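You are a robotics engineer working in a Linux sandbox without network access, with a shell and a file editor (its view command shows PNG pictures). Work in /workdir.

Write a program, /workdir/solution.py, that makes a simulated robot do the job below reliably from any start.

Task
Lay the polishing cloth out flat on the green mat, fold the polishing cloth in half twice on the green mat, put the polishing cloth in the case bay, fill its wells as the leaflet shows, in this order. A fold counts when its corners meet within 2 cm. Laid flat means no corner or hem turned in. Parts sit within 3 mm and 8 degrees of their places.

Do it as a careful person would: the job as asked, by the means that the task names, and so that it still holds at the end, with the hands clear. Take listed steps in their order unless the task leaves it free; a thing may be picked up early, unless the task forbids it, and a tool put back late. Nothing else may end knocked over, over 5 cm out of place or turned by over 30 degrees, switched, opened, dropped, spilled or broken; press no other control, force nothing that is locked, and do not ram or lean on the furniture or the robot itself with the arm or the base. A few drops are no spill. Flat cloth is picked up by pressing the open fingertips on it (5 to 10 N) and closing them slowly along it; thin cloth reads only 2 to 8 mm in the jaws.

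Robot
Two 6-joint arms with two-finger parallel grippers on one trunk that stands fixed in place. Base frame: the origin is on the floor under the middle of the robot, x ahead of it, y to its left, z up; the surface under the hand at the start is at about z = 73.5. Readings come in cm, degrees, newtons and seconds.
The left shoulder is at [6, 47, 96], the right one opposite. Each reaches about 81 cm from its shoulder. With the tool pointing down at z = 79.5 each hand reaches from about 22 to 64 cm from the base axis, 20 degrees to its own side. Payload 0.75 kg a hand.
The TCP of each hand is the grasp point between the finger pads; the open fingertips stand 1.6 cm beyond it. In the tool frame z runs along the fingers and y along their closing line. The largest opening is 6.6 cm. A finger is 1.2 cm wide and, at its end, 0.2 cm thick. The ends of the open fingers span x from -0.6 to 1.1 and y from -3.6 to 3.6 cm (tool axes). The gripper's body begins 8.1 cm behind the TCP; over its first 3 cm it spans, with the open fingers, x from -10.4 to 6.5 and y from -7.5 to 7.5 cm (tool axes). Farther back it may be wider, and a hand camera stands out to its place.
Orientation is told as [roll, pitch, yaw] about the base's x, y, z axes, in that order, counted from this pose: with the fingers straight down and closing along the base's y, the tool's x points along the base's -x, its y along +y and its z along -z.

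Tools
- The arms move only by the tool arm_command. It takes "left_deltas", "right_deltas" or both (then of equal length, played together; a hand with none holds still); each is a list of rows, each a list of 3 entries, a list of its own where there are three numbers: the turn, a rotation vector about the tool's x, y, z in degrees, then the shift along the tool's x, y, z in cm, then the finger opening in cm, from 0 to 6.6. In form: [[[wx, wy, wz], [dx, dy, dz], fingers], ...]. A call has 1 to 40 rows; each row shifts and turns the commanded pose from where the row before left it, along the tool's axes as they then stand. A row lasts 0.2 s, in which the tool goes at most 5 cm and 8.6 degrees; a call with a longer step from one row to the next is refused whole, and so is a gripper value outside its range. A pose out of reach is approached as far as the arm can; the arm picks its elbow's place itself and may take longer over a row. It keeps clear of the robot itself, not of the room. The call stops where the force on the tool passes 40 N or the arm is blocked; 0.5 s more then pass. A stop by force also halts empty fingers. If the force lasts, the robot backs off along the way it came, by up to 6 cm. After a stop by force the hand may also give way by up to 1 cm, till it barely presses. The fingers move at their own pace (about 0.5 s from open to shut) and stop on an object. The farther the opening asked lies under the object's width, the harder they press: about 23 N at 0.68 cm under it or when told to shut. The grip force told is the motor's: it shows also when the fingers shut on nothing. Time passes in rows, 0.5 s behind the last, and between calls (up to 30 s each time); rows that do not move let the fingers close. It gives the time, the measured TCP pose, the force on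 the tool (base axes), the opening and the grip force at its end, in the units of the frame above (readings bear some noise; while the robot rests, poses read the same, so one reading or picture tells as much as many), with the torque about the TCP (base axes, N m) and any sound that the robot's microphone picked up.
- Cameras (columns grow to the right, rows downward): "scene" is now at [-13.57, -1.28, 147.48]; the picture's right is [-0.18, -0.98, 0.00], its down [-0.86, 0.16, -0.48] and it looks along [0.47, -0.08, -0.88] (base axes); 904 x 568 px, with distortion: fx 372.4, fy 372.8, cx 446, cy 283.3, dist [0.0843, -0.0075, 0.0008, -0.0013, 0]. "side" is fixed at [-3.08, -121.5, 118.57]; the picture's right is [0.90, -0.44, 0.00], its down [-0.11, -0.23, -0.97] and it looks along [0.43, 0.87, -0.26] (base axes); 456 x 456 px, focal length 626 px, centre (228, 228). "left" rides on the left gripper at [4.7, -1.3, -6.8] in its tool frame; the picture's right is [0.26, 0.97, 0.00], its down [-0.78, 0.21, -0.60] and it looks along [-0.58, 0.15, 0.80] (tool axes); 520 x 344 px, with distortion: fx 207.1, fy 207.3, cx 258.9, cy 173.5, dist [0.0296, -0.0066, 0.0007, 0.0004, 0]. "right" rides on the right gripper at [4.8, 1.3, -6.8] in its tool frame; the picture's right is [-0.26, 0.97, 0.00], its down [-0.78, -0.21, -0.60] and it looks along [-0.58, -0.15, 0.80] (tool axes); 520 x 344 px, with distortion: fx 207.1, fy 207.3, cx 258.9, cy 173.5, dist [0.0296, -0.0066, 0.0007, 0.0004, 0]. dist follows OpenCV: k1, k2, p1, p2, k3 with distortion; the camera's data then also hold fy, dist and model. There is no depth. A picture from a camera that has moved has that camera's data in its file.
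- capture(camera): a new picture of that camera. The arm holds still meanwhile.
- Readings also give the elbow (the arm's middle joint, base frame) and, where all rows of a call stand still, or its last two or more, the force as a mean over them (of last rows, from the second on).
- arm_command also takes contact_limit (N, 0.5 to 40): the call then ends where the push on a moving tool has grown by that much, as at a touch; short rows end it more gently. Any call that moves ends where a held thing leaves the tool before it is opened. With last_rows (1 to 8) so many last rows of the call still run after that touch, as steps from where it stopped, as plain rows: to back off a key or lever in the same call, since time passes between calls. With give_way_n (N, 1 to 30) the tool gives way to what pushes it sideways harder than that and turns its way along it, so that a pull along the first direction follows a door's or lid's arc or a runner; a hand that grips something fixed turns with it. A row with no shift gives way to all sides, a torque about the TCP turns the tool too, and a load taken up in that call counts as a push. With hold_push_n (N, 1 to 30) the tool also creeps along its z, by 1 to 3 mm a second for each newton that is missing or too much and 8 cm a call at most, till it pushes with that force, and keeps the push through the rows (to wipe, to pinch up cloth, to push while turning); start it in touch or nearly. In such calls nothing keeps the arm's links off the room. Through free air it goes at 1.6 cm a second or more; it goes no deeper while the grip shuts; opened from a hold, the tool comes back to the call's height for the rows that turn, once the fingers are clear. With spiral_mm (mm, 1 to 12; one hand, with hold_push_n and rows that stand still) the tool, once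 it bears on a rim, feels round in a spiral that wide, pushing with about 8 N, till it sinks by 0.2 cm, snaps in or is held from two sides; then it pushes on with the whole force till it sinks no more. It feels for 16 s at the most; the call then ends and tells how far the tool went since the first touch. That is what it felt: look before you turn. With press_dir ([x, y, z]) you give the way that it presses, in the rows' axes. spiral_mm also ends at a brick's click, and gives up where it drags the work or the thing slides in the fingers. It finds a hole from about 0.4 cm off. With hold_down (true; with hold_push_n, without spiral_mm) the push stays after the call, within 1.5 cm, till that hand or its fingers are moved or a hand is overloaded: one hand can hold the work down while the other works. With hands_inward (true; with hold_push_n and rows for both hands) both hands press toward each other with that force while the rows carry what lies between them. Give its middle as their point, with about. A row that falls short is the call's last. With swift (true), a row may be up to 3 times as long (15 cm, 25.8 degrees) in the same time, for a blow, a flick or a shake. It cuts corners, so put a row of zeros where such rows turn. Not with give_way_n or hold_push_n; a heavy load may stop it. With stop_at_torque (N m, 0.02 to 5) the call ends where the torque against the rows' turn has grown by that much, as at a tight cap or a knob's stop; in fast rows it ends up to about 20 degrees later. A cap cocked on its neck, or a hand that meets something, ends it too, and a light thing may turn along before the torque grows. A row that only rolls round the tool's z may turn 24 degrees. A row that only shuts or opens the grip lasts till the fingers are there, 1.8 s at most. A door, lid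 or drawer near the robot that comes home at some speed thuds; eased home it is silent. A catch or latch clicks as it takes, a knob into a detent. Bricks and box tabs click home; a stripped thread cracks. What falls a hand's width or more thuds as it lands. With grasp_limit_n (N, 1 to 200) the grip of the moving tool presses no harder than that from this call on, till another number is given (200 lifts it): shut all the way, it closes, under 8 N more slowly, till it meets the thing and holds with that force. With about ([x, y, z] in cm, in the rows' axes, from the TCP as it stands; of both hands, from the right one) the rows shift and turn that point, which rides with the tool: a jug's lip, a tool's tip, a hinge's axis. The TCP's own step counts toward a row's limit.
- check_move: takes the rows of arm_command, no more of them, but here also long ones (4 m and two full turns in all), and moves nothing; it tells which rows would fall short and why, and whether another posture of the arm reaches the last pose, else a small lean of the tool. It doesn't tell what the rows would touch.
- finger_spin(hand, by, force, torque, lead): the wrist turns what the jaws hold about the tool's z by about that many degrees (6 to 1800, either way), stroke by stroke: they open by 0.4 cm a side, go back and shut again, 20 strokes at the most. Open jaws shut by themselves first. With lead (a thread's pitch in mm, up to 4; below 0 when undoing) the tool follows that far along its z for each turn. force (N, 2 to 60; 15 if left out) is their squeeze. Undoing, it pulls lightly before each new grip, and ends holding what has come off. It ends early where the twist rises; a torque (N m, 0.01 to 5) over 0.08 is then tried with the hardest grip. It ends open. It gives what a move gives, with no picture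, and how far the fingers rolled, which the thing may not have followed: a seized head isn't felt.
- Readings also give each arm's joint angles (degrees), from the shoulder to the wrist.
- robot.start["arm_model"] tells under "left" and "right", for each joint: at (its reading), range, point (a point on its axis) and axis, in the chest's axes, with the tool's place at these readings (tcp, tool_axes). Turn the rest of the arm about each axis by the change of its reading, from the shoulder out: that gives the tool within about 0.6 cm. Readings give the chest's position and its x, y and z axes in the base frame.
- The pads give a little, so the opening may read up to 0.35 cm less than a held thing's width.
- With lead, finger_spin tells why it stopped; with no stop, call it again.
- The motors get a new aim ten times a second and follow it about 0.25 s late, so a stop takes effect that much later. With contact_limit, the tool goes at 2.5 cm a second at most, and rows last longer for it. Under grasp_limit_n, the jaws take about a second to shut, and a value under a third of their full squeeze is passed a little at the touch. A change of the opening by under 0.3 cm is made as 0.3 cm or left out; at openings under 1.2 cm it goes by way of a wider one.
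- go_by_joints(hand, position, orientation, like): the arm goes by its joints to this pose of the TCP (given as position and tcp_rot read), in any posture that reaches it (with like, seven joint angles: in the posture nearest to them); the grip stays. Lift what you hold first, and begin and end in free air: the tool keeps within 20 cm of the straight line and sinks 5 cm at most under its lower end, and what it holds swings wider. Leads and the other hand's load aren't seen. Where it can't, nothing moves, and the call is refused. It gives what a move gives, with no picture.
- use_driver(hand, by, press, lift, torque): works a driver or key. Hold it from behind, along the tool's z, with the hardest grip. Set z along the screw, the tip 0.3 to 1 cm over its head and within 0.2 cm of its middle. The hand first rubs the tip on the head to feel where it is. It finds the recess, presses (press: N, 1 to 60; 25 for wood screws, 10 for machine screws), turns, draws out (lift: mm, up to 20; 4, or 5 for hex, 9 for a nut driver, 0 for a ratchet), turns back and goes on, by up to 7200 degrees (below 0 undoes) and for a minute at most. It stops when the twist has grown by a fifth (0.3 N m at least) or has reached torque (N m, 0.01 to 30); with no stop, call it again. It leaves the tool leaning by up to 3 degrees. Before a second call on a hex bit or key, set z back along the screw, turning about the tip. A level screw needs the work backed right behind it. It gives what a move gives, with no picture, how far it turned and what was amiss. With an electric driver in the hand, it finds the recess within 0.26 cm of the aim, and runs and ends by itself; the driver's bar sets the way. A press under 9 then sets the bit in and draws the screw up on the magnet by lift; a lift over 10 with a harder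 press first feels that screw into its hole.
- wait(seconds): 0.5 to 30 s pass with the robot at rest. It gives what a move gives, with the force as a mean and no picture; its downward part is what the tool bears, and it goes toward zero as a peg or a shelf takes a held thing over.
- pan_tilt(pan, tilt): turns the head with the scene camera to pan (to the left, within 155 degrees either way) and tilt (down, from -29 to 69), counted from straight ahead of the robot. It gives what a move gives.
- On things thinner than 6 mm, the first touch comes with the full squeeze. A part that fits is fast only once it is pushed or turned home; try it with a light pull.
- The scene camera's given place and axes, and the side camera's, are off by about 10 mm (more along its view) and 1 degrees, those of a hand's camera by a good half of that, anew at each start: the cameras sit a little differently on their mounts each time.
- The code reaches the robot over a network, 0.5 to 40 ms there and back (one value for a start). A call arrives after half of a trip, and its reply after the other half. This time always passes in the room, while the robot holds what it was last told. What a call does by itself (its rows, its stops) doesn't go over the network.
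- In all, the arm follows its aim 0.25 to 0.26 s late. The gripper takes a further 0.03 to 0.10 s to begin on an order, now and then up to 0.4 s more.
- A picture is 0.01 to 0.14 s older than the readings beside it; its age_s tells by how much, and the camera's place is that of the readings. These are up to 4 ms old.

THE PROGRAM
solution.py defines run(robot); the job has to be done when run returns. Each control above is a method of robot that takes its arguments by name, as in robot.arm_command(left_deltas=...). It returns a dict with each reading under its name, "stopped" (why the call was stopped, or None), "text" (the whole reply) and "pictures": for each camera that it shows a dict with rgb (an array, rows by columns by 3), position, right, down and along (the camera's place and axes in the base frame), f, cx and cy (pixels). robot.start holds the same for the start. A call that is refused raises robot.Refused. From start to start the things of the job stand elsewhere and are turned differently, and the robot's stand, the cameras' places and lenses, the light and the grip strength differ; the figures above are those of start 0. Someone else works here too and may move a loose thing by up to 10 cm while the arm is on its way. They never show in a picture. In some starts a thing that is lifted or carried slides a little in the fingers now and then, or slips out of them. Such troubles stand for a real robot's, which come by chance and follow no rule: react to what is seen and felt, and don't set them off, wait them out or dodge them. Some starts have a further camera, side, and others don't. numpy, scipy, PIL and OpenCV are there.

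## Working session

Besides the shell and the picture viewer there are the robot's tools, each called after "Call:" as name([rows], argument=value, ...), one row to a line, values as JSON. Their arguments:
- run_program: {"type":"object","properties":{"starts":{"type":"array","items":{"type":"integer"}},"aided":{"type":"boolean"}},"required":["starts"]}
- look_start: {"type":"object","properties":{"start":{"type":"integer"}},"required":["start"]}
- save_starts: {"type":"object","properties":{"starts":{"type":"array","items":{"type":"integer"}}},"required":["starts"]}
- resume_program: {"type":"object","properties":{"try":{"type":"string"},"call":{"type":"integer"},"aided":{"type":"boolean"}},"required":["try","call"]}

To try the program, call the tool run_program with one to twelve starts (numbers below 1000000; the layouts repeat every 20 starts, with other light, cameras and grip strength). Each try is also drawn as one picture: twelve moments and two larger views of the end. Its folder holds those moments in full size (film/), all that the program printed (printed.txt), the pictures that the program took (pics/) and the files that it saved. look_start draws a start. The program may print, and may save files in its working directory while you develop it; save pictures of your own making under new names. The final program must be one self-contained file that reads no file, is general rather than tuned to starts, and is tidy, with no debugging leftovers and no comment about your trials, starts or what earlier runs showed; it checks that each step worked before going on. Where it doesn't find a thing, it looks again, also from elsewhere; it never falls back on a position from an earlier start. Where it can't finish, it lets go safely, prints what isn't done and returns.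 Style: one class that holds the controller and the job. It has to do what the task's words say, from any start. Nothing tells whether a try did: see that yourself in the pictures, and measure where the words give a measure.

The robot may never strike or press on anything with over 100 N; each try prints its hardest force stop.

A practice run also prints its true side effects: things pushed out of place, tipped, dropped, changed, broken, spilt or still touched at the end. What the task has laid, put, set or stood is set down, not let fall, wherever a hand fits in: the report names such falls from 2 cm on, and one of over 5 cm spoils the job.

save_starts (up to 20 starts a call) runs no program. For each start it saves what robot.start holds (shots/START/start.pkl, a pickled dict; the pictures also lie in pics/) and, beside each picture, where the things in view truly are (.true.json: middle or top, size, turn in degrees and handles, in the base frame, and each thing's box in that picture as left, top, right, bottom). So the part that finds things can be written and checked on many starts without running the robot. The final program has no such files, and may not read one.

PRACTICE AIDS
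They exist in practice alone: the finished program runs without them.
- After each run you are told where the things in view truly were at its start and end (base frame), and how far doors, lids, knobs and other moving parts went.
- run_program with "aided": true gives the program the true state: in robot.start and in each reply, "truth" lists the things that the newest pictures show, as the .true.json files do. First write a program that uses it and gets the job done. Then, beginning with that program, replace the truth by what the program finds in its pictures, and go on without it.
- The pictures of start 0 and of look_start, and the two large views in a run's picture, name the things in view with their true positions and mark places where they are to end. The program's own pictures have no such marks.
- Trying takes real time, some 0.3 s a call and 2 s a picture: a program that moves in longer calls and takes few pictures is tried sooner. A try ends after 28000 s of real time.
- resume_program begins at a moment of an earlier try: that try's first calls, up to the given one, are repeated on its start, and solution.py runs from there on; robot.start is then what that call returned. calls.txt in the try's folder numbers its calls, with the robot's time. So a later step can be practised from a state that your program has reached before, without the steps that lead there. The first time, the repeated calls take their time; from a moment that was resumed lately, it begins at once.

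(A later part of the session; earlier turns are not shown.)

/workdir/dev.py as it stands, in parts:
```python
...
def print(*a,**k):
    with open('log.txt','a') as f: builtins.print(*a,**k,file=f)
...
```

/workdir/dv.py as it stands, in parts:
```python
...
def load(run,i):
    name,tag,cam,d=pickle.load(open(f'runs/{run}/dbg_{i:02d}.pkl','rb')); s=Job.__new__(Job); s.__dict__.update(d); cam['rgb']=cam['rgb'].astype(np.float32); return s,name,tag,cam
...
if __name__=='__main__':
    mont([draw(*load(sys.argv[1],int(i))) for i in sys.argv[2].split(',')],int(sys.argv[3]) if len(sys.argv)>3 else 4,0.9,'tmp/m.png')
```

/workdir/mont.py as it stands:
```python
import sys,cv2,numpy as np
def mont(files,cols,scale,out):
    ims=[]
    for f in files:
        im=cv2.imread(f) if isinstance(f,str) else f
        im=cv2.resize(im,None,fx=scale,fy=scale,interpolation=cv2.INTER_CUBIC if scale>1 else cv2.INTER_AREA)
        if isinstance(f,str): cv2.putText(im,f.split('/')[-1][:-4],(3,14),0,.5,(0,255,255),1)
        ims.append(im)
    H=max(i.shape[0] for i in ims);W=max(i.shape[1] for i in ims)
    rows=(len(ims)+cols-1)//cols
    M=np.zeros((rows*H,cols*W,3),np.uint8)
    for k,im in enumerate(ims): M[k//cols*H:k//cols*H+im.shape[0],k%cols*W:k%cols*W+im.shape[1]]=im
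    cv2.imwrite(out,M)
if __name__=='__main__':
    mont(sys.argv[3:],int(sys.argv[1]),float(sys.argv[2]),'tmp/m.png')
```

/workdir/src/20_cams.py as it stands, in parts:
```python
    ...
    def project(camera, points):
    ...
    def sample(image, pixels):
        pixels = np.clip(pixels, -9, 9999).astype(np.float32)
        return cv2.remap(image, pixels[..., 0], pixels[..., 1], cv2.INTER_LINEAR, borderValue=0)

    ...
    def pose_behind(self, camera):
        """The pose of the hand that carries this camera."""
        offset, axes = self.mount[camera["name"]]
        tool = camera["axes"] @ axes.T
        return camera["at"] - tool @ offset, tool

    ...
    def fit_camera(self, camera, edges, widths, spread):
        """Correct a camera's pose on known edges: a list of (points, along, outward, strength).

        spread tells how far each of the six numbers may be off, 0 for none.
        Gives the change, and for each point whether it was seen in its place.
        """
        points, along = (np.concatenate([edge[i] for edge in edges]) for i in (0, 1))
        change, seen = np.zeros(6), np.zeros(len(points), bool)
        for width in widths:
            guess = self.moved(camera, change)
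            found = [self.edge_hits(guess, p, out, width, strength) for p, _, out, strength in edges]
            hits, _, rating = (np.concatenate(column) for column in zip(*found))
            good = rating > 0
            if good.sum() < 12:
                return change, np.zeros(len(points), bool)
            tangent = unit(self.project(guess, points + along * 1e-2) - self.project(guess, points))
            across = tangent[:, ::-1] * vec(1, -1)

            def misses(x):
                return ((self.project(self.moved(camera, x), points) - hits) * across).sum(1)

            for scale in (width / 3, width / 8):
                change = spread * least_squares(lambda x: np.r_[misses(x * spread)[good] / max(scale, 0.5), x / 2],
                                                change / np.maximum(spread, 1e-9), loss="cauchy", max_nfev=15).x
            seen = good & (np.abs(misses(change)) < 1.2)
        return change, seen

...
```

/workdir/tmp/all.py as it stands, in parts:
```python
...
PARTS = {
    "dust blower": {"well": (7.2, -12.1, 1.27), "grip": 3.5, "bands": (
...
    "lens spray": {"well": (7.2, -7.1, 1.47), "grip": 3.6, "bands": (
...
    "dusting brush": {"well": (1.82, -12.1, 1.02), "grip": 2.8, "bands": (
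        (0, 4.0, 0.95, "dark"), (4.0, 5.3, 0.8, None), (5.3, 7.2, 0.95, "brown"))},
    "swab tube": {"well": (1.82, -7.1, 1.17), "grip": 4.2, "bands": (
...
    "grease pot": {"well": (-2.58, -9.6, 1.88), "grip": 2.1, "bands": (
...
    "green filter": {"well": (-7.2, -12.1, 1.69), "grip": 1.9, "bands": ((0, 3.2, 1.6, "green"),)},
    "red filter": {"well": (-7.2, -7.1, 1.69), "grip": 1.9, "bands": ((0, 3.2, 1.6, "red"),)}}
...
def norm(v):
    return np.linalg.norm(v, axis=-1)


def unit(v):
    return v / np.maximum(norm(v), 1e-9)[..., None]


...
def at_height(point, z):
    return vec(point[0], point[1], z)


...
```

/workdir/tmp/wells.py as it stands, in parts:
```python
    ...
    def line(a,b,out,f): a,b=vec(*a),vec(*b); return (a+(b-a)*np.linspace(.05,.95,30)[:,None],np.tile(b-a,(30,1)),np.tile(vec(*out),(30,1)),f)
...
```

```bash
cd /workdir; python3 - <<'E'
p='src/20_cams.py'; t=open(p).read()
t=t.replace('''            for scale in (width / 3, width / 8):
                change = spread * least_squares(lambda x: np.r_[misses(x * spread)[good] / max(scale, 0.5), x / 2],
                                                change / np.maximum(spread, 1e-9), loss="cauchy", max_nfev=15).x
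''','''            def costs(x, scale):
                off = misses(x * spread)[good] / max(scale, 0.5)
                return np.r_[np.sign(off) * np.sqrt(np.log1p(off ** 2)), x / 2]

            for scale in (width / 3, width / 8):
                change = spread * least_squares(costs, change / np.maximum(spread, 1e-9), args=(scale,), max_nfev=15).x
''')
open(p,'w').write(t)
E
cat > tmp/prof2.py <<'E'
from dv import *
RINGS={'dust blower':[(0,1.2),(7.0,0.35)],'lens spray':[(0,1.4),(2.8,1.4),(5.3,1.4),(6.4,.9)],'dusting brush':[(0,.92),(4,.85),(5.3,.75),(7.2,.9)],'swab tube':[(0,1.1),(2.2,1.1),(4.9,1.1),(6.5,1.15),(7.6,1.15)],'grease pot':[(0,1.78),(2.6,1.85),(3.6,1.85)],'green filter':[(0,1.6),(3.2,1.6)]}
ims=[]
for i in (1,6,11,14,17,20):
    s,name,tag,cam=load('072_start0',i); p,R=s.pose_behind(cam); f,a=p+R@s.held[0],R@s.held[1]
    u=unit(at_height(cam['at']-f,0)); v=np.cross(UP,u)
    X=f+v*np.arange(-2.6,2.6,0.02)[None,:,None]+UP*np.arange(10,-5.5,-0.02)[:,None,None]
    im=np.clip(255*(Job.sample(cam['rgb'],Job.project(cam,X))/255)**0.6,0,255).astype(np.uint8)[...,::-1].copy()
    for z in range(-5,11): cv2.line(im,(0,int((10-z)*50)),(260,int((10-z)*50)),(0,255,255)) if 0 else cv2.line(im,(0,int((10-z)*50)),(12,int((10-z)*50)),(0,255,255)); cv2.putText(im,str(z),(14,int((10-z)*50)+4),0,.4,(0,255,255))
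    print(name,'cam rel foot',norm((cam['at']-f)[:2]).round(2),(cam['at']-f)[2].round(2)); ims.append(im)
mont(ims,6,1,'tmp/m.png')
E
rm tmp/m.png; python3 - < tmp/prof2.py
```

```text
dust blower cam rel foot 4.63 11.47
lens spray cam rel foot 4.29 11.68
dusting brush cam rel foot 4.21 10.99
swab tube cam rel foot 4.06 12.39
grease pot cam rel foot 4.17 10.33
green filter cam rel foot 4.29 10.02
```

View /workdir/tmp/m.png

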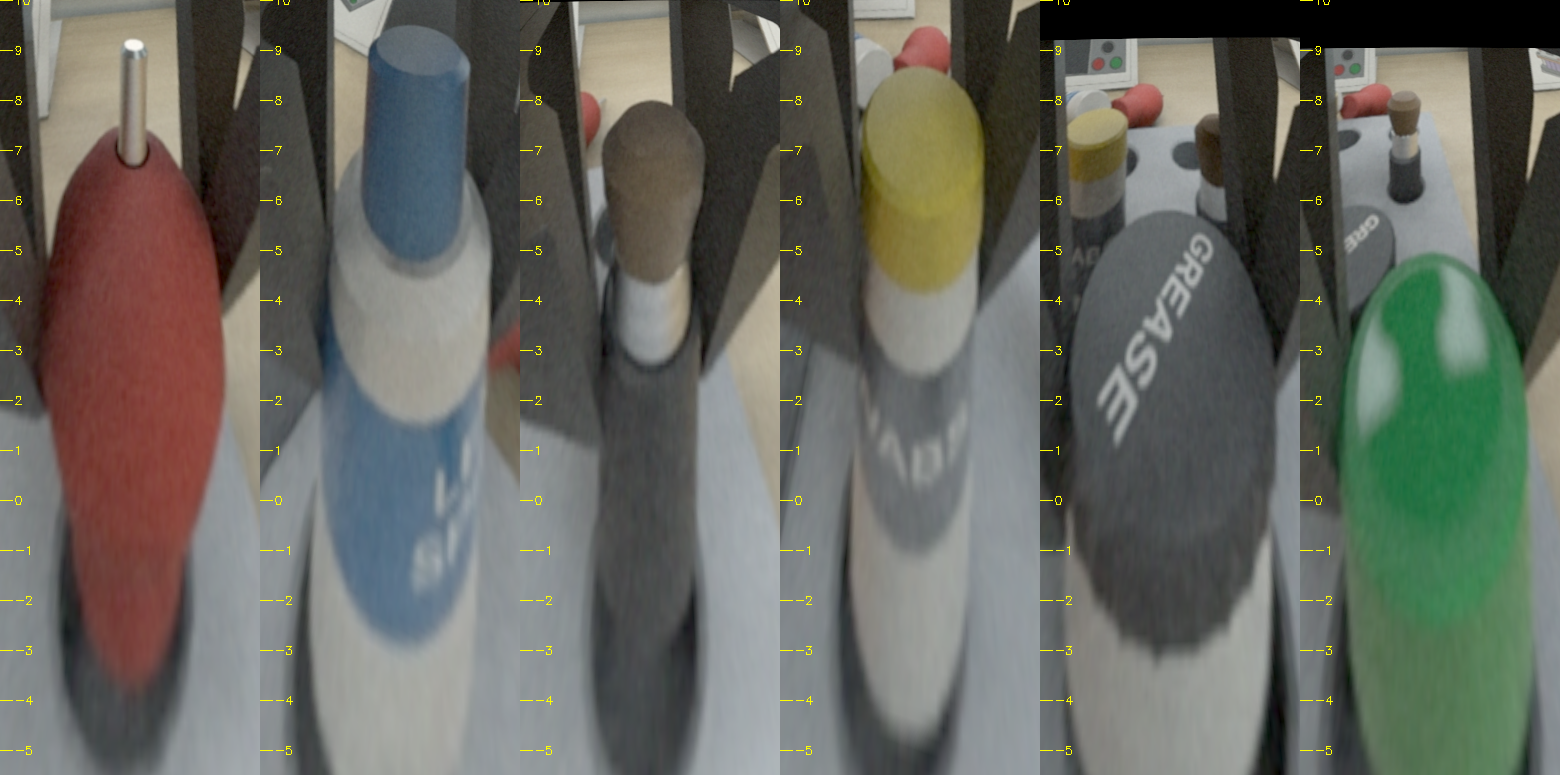

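```bash
cd /workdir; ls; wc -l src/*.py; cat src/00_head.py src/10_arms.py
```

```text
__pycache__
base.py
cm.py
dev.py
dv.py
exp.py
fing.py
hm.py
ident.py
kin.py
lg.py
mont.py
pdata.py
pics
plan1.py
runs
shots
solution.py
src
start0
tm.py
tmp
v.sh
vis.py
vv.sh
  140 src/00_head.py
  220 src/10_arms.py
  234 src/20_cams.py
  115 src/30_cloth_sight.py
  105 src/40_cloth_hand.py
  119 src/45_flat.py
  234 src/50_fold.py
  183 src/60_parts_sight.py
  128 src/70_parts.py
 1478 total
"""Lay out and fold a polishing cloth, put it in its case and fill the case's wells.

Lengths are in cm and angles in degrees, in the robot's base frame. A pose is
(point, axes) of the middle between the fingertips, where it truly is.
"""
import re

import cv2
import numpy as np
from scipy.optimize import least_squares
from scipy.spatial.transform import Rotation

HANDS = ("left", "right")
SIDE = {"left": 1, "right": -1}
UP = np.array([0.0, 0.0, 1.0])
TOOL_DOWN = np.diag([-1.0, 1.0, -1.0])
TIP = np.array([0.4, 0.0, 1.6])     # the fingertips, from the TCP in tool axes
UPPER_ARM, FOREARM, HAND = 30.6, 30.0, 20.0
OPEN = 6.6
BODY = np.array([                   # boxes round the gripper, in tool axes from the fingertips
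    [[-3.4, -7.5, -10.1], [2.6, 7.5, -6.6]],
    [[-10.8, -2.5, -14.6], [2.6, 2.5, -9.7]],
    [[2.6, -3.5, -11.0], [6.3, 3.5, -7.9]],
    [[-4.5, -4.5, -23.0], [4.5, 4.5, -10.0]]])

TABLE_Z = 73.5
MAT_Z = 73.7
TRAVEL_Z = 88.0                     # fingertips at this height clear all that stands on the table
MAT = 37.0                          # side of the green mat
CLOTH = 30.0                        # side of the cloth
CASE_Z = 75.9                       # top of the case
WELL_DEPTH = 2.0
BAY = np.array([0.0, 5.0, 0.0])     # the bay's middle, in the case's axes

# The parts in the leaflet's order. well: x, y and radius in the case's axes; grip: the fingertips' height
# over the foot; bands: (bottom, top, radius, colour) from the foot up.
PARTS = {
    "dust blower": {"well": (7.2, -12.1, 1.27), "grip": 3.5, "bands": (
        (0, 3.4, 1.2, "red"), (3.4, 5.7, 1.8, "red"), (5.7, 8.8, 0.3, None))},
    "lens spray": {"well": (7.2, -7.1, 1.47), "grip": 3.6, "bands": (
        (0, 2.8, 1.4, None), (2.8, 6.4, 1.4, "cool"), (6.4, 8.8, 0.9, "blue"))},
    "dusting brush": {"well": (1.82, -12.1, 1.02), "grip": 2.8, "bands": (
        (0, 4.0, 0.95, "dark"), (4.0, 5.3, 0.8, None), (5.3, 7.2, 0.95, "brown"))},
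    "swab tube": {"well": (1.82, -7.1, 1.17), "grip": 4.2, "bands": (
        (0, 2.2, 1.1, None), (2.2, 4.9, 1.1, "dark"), (4.9, 6.5, 1.1, None), (6.5, 7.6, 1.15, "yellow"))},
    "grease pot": {"well": (-2.58, -9.6, 1.88), "grip": 2.1, "bands": (
        (0, 2.6, 1.78, None), (2.6, 3.6, 1.85, "slate"))},
    "green filter": {"well": (-7.2, -12.1, 1.69), "grip": 1.9, "bands": ((0, 3.2, 1.6, "green"),)},
    "red filter": {"well": (-7.2, -7.1, 1.69), "grip": 1.9, "bands": ((0, 3.2, 1.6, "red"),)}}


def vec(*values):
    return np.array(values, float)


def norm(v):
    return np.linalg.norm(v, axis=-1)


def unit(v):
    return v / np.maximum(norm(v), 1e-9)[..., None]


def turn(rotvec):
    return Rotation.from_rotvec(rotvec, degrees=True).as_matrix()


def rotvec(matrix):
    return Rotation.from_matrix(matrix).as_rotvec(degrees=True)


def heading(v):
    return np.degrees(np.arctan2(v[1], v[0]))


def toward(angle):
    return vec(np.cos(np.radians(angle)), np.sin(np.radians(angle)), 0)


def wrap(angle, period=360.0):
    return (angle + period / 2) % period - period / 2


def above(value, limit, width):
    """A soft test: 0 well under the limit, 1 well over it."""
    return np.clip((value - limit) / width + 0.5, 0, 1)


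def at_height(point, z):
    return vec(point[0], point[1], z)


def grid(half_x, half_y, step):
    """Level offsets round the origin."""
    x, y = np.meshgrid(*(np.arange(-half, half + step / 2, step) for half in (half_x, half_y)))
    return np.stack([x.ravel(), y.ravel(), np.zeros(x.size)], -1)


def yaw_of(axes):
    """The yaw of a tool once it is stood upright the shortest way."""
    upright = turn(unit(np.cross(axes[:, 2], -UP)) * lean_of(axes)) @ axes
    return heading(-upright[:, 0])


def lean_of(axes):
    return np.degrees(np.arccos(np.clip(-axes[2, 2], -1, 1)))


def tool_axes(yaw, lean=0.0):
    """Fingers down, leaning forward along yaw, closing level and across it."""
    return turn(UP * yaw) @ turn(vec(0, -lean, 0)) @ TOOL_DOWN


class Job:
    """The controller and the job."""

    def __init__(self, robot):
        self.robot = robot
        self.reading = robot.start
        self.shoulder = {h: np.add(robot.start["arm_model"][h]["point"][1], robot.start["chest position"])
                         for h in HANDS}
        self.command = {h: self.read_tcp(h) for h in HANDS}
        self.opening = {h: OPEN for h in HANDS}
        self.arm_errors = {h: [] for h in HANDS}
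        self.told_mount, self.mount = {}, {}
        for h in HANDS:
            camera = self.camera_of(robot.start["pictures"][h])
            point, axes = self.command[h]
            self.told_mount[h] = (axes.T @ (camera["at"] - point) - TIP, axes.T @ camera["axes"])
            self.mount[h] = self.told_mount[h]
        self.gains = {name: np.ones(3) for name in HANDS + ("scene",)}
        self.head_error = np.zeros(6)
        self.mat, self.mat_axes = None, np.eye(3)
        self.grip_turn = {h: 0 for h in HANDS}
        self.let_go_at = []
        self.case, self.case_axes = None, np.eye(3)
        self.places = {}
        self.seated = []
        self.done = []

    # ------------------------------------------------------------------ arms

    def read_tcp(self, hand):
        angles = self.reading[hand + "_tcp_rot"]
        axes = Rotation.from_euler("xyz", angles, degrees=True).as_matrix() @ TOOL_DOWN
        return np.array(self.reading[hand + "_position"], float), axes

    def arm_plane(self, hand, point, axes):
        """The turn into the arm's upright plane, and a key for how near two postures are."""
        wrist = point - HAND * axes[:, 2]
        return turn(UP * heading(wrist - self.shoulder[hand])), np.r_[point, wrist]

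    def arm_error(self, hand, point, axes):
        """Shift and turn from a read pose to the true one, smoothed over all sightings but the last."""
        if not self.arm_errors[hand]:
            return np.zeros(3), np.eye(3)
        plane, key = self.arm_plane(hand, point, axes)
        keys, errors = (np.array(column) for column in zip(*self.arm_errors[hand][-40:]))

        def likeness(a):
            return 4 + np.exp(-(norm(a - keys) / 45) ** 2) + 0.05 * np.exp(-(norm(a - keys) / 20) ** 2)

        noise = np.diag([0.1] * (len(keys) - 1) + [0.001])
        error = likeness(key) @ np.linalg.solve(likeness(keys[:, None]) + noise, errors)
        return plane @ error[:3], turn(plane @ error[3:])

    def note_arm_error(self, hand, read, true):
        plane, key = self.arm_plane(hand, *read)
        error = np.r_[plane.T @ (true[0] - read[0]), plane.T @ rotvec(true[1] @ read[1].T)]
        self.arm_errors[hand].append((key, error))

    def true_pose(self, hand, point, axes):
        shift, rotation = self.arm_error(hand, point, axes)
        return point + shift, rotation @ axes

    def tcp_for(self, hand, point, axes):
        read = point, axes
        for _ in range(3):
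            shift, rotation = self.arm_error(hand, *read)
            read = point - shift, rotation.T @ axes
        return read[0] - read[1] @ TIP, read[1]

    def pose(self, hand):
        """Where the fingertips are."""
        point, axes = self.read_tcp(hand)
        return self.true_pose(hand, point + axes @ TIP, axes)

    def aim(self, hand):
        """Where the fingertips are told to be."""
        point, axes = self.command[hand]
        return self.true_pose(hand, point + axes @ TIP, axes)

    def reaches(self, hand, point, axes, margin=2.4):
        shift, rotation = self.arm_error(hand, point, axes)
        axes = rotation.T @ axes
        wrist = point - shift - axes @ TIP - HAND * axes[:, 2] - self.shoulder[hand]
        span, out = norm(wrist), norm(wrist[:2])
        if not 16 < span < UPPER_ARM + FOREARM - margin:
            return False
        rise = np.arctan2(out, wrist[2]) - np.arccos((UPPER_ARM ** 2 + span ** 2 - FOREARM ** 2)
                                                     / (2 * UPPER_ARM * span))
        elbow = UPPER_ARM * (toward(heading(wrist)) * np.sin(rise) + UP * np.cos(rise))
        forearm = unit(wrist - elbow)
        bent_down = np.cross(forearm, axes[:, 2]) @ toward(heading(wrist) + 90)
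        return np.degrees(rise) < 81.3 - margin and bent_down > 0.3 and forearm @ axes[:, 2] > -0.5

    def clearance(self, point, axes, opening=OPEN, ignore=()):
        """How far the gripper stays from all that stands on the table."""
        balls = [np.r_[foot + axis * z, radius] for name, (foot, axis) in self.places.items() if name not in ignore
                 for low, high, radius, _ in PARTS[name]["bands"] for z in np.linspace(low + radius / 3, high - radius / 3, 3)]
        if not balls:
            return np.inf
        balls = np.array(balls)
        fingers = np.array([[[-half, opening / 2, top], [half, opening / 2 + thick, top + 1.65]]
                            for half, thick, top in ((1.1, 0.9, -1.65), (1.6, 1.6, -3.3), (2.1, 2.3, -4.95), (2.6, 3, -6.6))])
        boxes = np.concatenate([BODY, fingers])
        local = (balls[:, :3] - point) @ axes
        local[:, 1] = np.abs(local[:, 1])
        outside = np.maximum(np.maximum(boxes[:, :1] - local, local - boxes[:, 1:]), 0)
        return (norm(outside) - balls[:, 3]).min()

    def bearing(self, hand, point):
        return heading(point - self.shoulder[hand])

    def leaning(self, hand, point, yaw=None, wish=0):
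        """Tool axes with this yaw that lean away from the shoulder as near to the wish as the reach allows."""
        out = self.bearing(hand, point)
        for lean in np.r_[np.arange(wish, 85, 2), np.arange(wish - 2, -1, -2)]:
            axes = turn(toward(out - 90) * lean) @ tool_axes(out if yaw is None else yaw)
            if self.reaches(hand, point, axes):
                return axes
        return None

    def route(self, ways, step=4.0):
        """Rows of TCP poses through the waypoints; each is {hand: (point, axes, opening)}."""
        now = {h: self.command[h] + (self.opening[h],) for way in ways for h in way}
        rows = {h: [] for h in now}
        for way in ways:
            goal = dict(now)
            for h, (point, axes, opening) in way.items():
                pose = now[h][:2] if point is None else self.tcp_for(h, point, axes)
                goal[h] = pose + (now[h][2] if opening is None else opening,)
            turns = {h: rotvec(now[h][1].T @ goal[h][1]) for h in now}
            count = max(max(norm(goal[h][0] - now[h][0]) / step, norm(turns[h]) / 8.3) for h in now)
            count = max(1, int(np.ceil(count)))
            for h in now:
                rows[h] += [(now[h][0] + (goal[h][0] - now[h][0]) * f, now[h][1] @ turn(turns[h] * f), goal[h][2])
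                            for f in np.arange(1, count + 1) / count]
            now = goal
        return rows

    def play(self, rows, **options):
        """Send the rows; False if the robot stopped on the way."""
        for first in range(0, len(next(iter(rows.values()))), 40):
            passed, deltas = {}, {}
            for h in rows:
                passed[h] = [self.command[h] + (self.opening[h],)] + rows[h][first:first + 40]
                deltas[h + "_deltas"] = [[rotvec(a[1].T @ b[1]).tolist(), (a[1].T @ (b[0] - a[0])).tolist(),
                                          float(b[2])] for a, b in zip(passed[h], passed[h][1:])]
            lags = {h: self.command[h][0] - self.read_tcp(h)[0] for h in rows}
            self.reading = self.robot.arm_command(**deltas, **options)
            short = [line for line in self.reading["text"].splitlines() if "short by" in line]
            stop = self.reading["stopped"] or "".join(short)
            for h in rows:
                point, axes, self.opening[h] = passed[h][-1]
                self.command[h] = (point, axes)
                if stop:
                    self.resume_after_stop(h, passed[h], stop, lags[h])
            if stop:
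                return False
        return True

    def resume_after_stop(self, hand, passed, stop, lag):
        """After a stop the command lies on the rows' line, as far as the tool got."""
        found = re.search(r"row (\d+)", stop)
        row = min(int(found.group(1)), len(passed) - 1) if found else len(passed) - 1
        self.opening[hand] = passed[row][2]
        point, axes = self.read_tcp(hand)
        if "now the measured one" in stop and (hand in stop or "hand)" not in stop):
            self.command[hand] = (point, axes)
            return
        best = np.inf
        for a, b in zip(passed[:row], passed[1:row + 1]):
            for f in np.linspace(0, 1, 11):
                pose = (a[0] + (b[0] - a[0]) * f, a[1] @ turn(rotvec(a[1].T @ b[1]) * f))
                miss = norm(pose[0] - point) + 0.05 * norm(rotvec(pose[1].T @ axes))
                if miss < best:
                    best, self.command[hand] = miss, pose
        if best > 2.5 or hand + " hand out of reach" in stop:
            self.command[hand] = (point + lag, axes)

    def move(self, hand, point, axes=None, opening=None, step=4.0, rest=0, **options):
        axes = self.aim(hand)[1] if axes is None else axes
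        ways = [{hand: (point, axes, opening)}] + [{hand: (None, None, None)}] * rest
        return self.play(self.route(ways, step), **options)

    def steer(self, goals, **options):
        """One step to {hand: (point, axes)} that also makes up for how far the hand trails."""
        way = {}
        for h, (point, axes) in goals.items():
            (at, turned), (aim, aimed) = self.pose(h), self.aim(h)
            lag, twist = aim - at, rotvec(aimed @ turned.T)
            way[h] = (point + lag / max(1, norm(lag) / 2.5), turn(twist / max(1, norm(twist) / 7)) @ axes, None)
        return self.play(self.route([way], 1.5), **options)

    def station(self, hand, point=None, axes=None):
        """A pose, by default the present aim, as (point, yaw, least lean) with the yaw as the wrist counts it."""
        if point is None:
            point, axes = self.aim(hand)
        out = self.bearing(hand, point)
        return point, out + wrap(yaw_of(axes) - out), lean_of(axes)

    def ways_along(self, stations, step=4.6):
        """Waypoints through a list of {hand: station} that lean as the reach needs; None if out of reach."""
        ways = []
        for start, end in zip(stations, stations[1:]):
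            count = int(max(max(norm(end[h][0] - start[h][0]) / step, abs(end[h][1] - start[h][1]) / 24) for h in end)) + 1
            for f in np.arange(1, count + 1) / count:
                ways.append({})
                for h in end:
                    point, yaw, least = (u + (v - u) * f for u, v in zip(start[h], end[h]))
                    ways[-1][h] = (point, self.leaning(h, point, yaw, least), None)
                    if ways[-1][h][1] is None:
                        return None
        return ways

    def room_along(self, stations):
        """The least clearance on the way through these stations; far below zero if they are out of reach."""
        ways = self.ways_along(stations[:1] + stations)
        return -99 if ways is None else min(self.clearance(*way[h][:2], 3) for way in ways for h in way)

    def carry(self, stations, step=2.5, **options):
        """Take the hands together from where they are through a list of {hand: station}."""
        ways = self.ways_along([{h: self.station(h) for h in stations[0]}] + stations, step)
        return ways is not None and self.play(self.route(ways, 4.95), **options)

    def approach(self, poses, opening):
        """Go over everything on the table to {hand: (point, axes)}."""
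        start = {h: self.station(h) for h in poses}
        end = {h: self.station(h, *poses[h]) for h in poses}
        stations = [start]
        if any(norm((end[h][0] - start[h][0])[:2]) > 6 or abs(end[h][1] - start[h][1]) > 30 for h in poses):
            stations += [{h: (at_height(p, max(p[2], TRAVEL_Z)), yaw, lean) for h, (p, yaw, lean) in place.items()}
                         for place in (start, end)]
        ways = (self.ways_along(stations) or []) + [{h: poses[h] + (None,) for h in poses}]
        ways = [{h: way[h][:2] + (opening,) for h in way} for way in ways]
        return self.play(self.route(ways + [{h: (None, None, None) for h in poses}], 4.8))

    def grip(self, openings, **options):
        """Work the fingers through {hand: openings} with the arms still."""
        count = max(len(o) for o in openings.values())
        return self.play({h: [self.command[h] + (o[min(i, len(o) - 1)],) for i in range(count)]
                          for h, o in openings.items()}, **options)

    def parking(self, hand):
        return self.shoulder[hand] + vec(18, 0, 8), tool_axes(-10 * SIDE[hand])

    def park(self, *hands):
        """Raise the hands, then draw them back beside the shoulders."""
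        self.approach({h: self.parking(h) for h in hands or HANDS}, OPEN)
```

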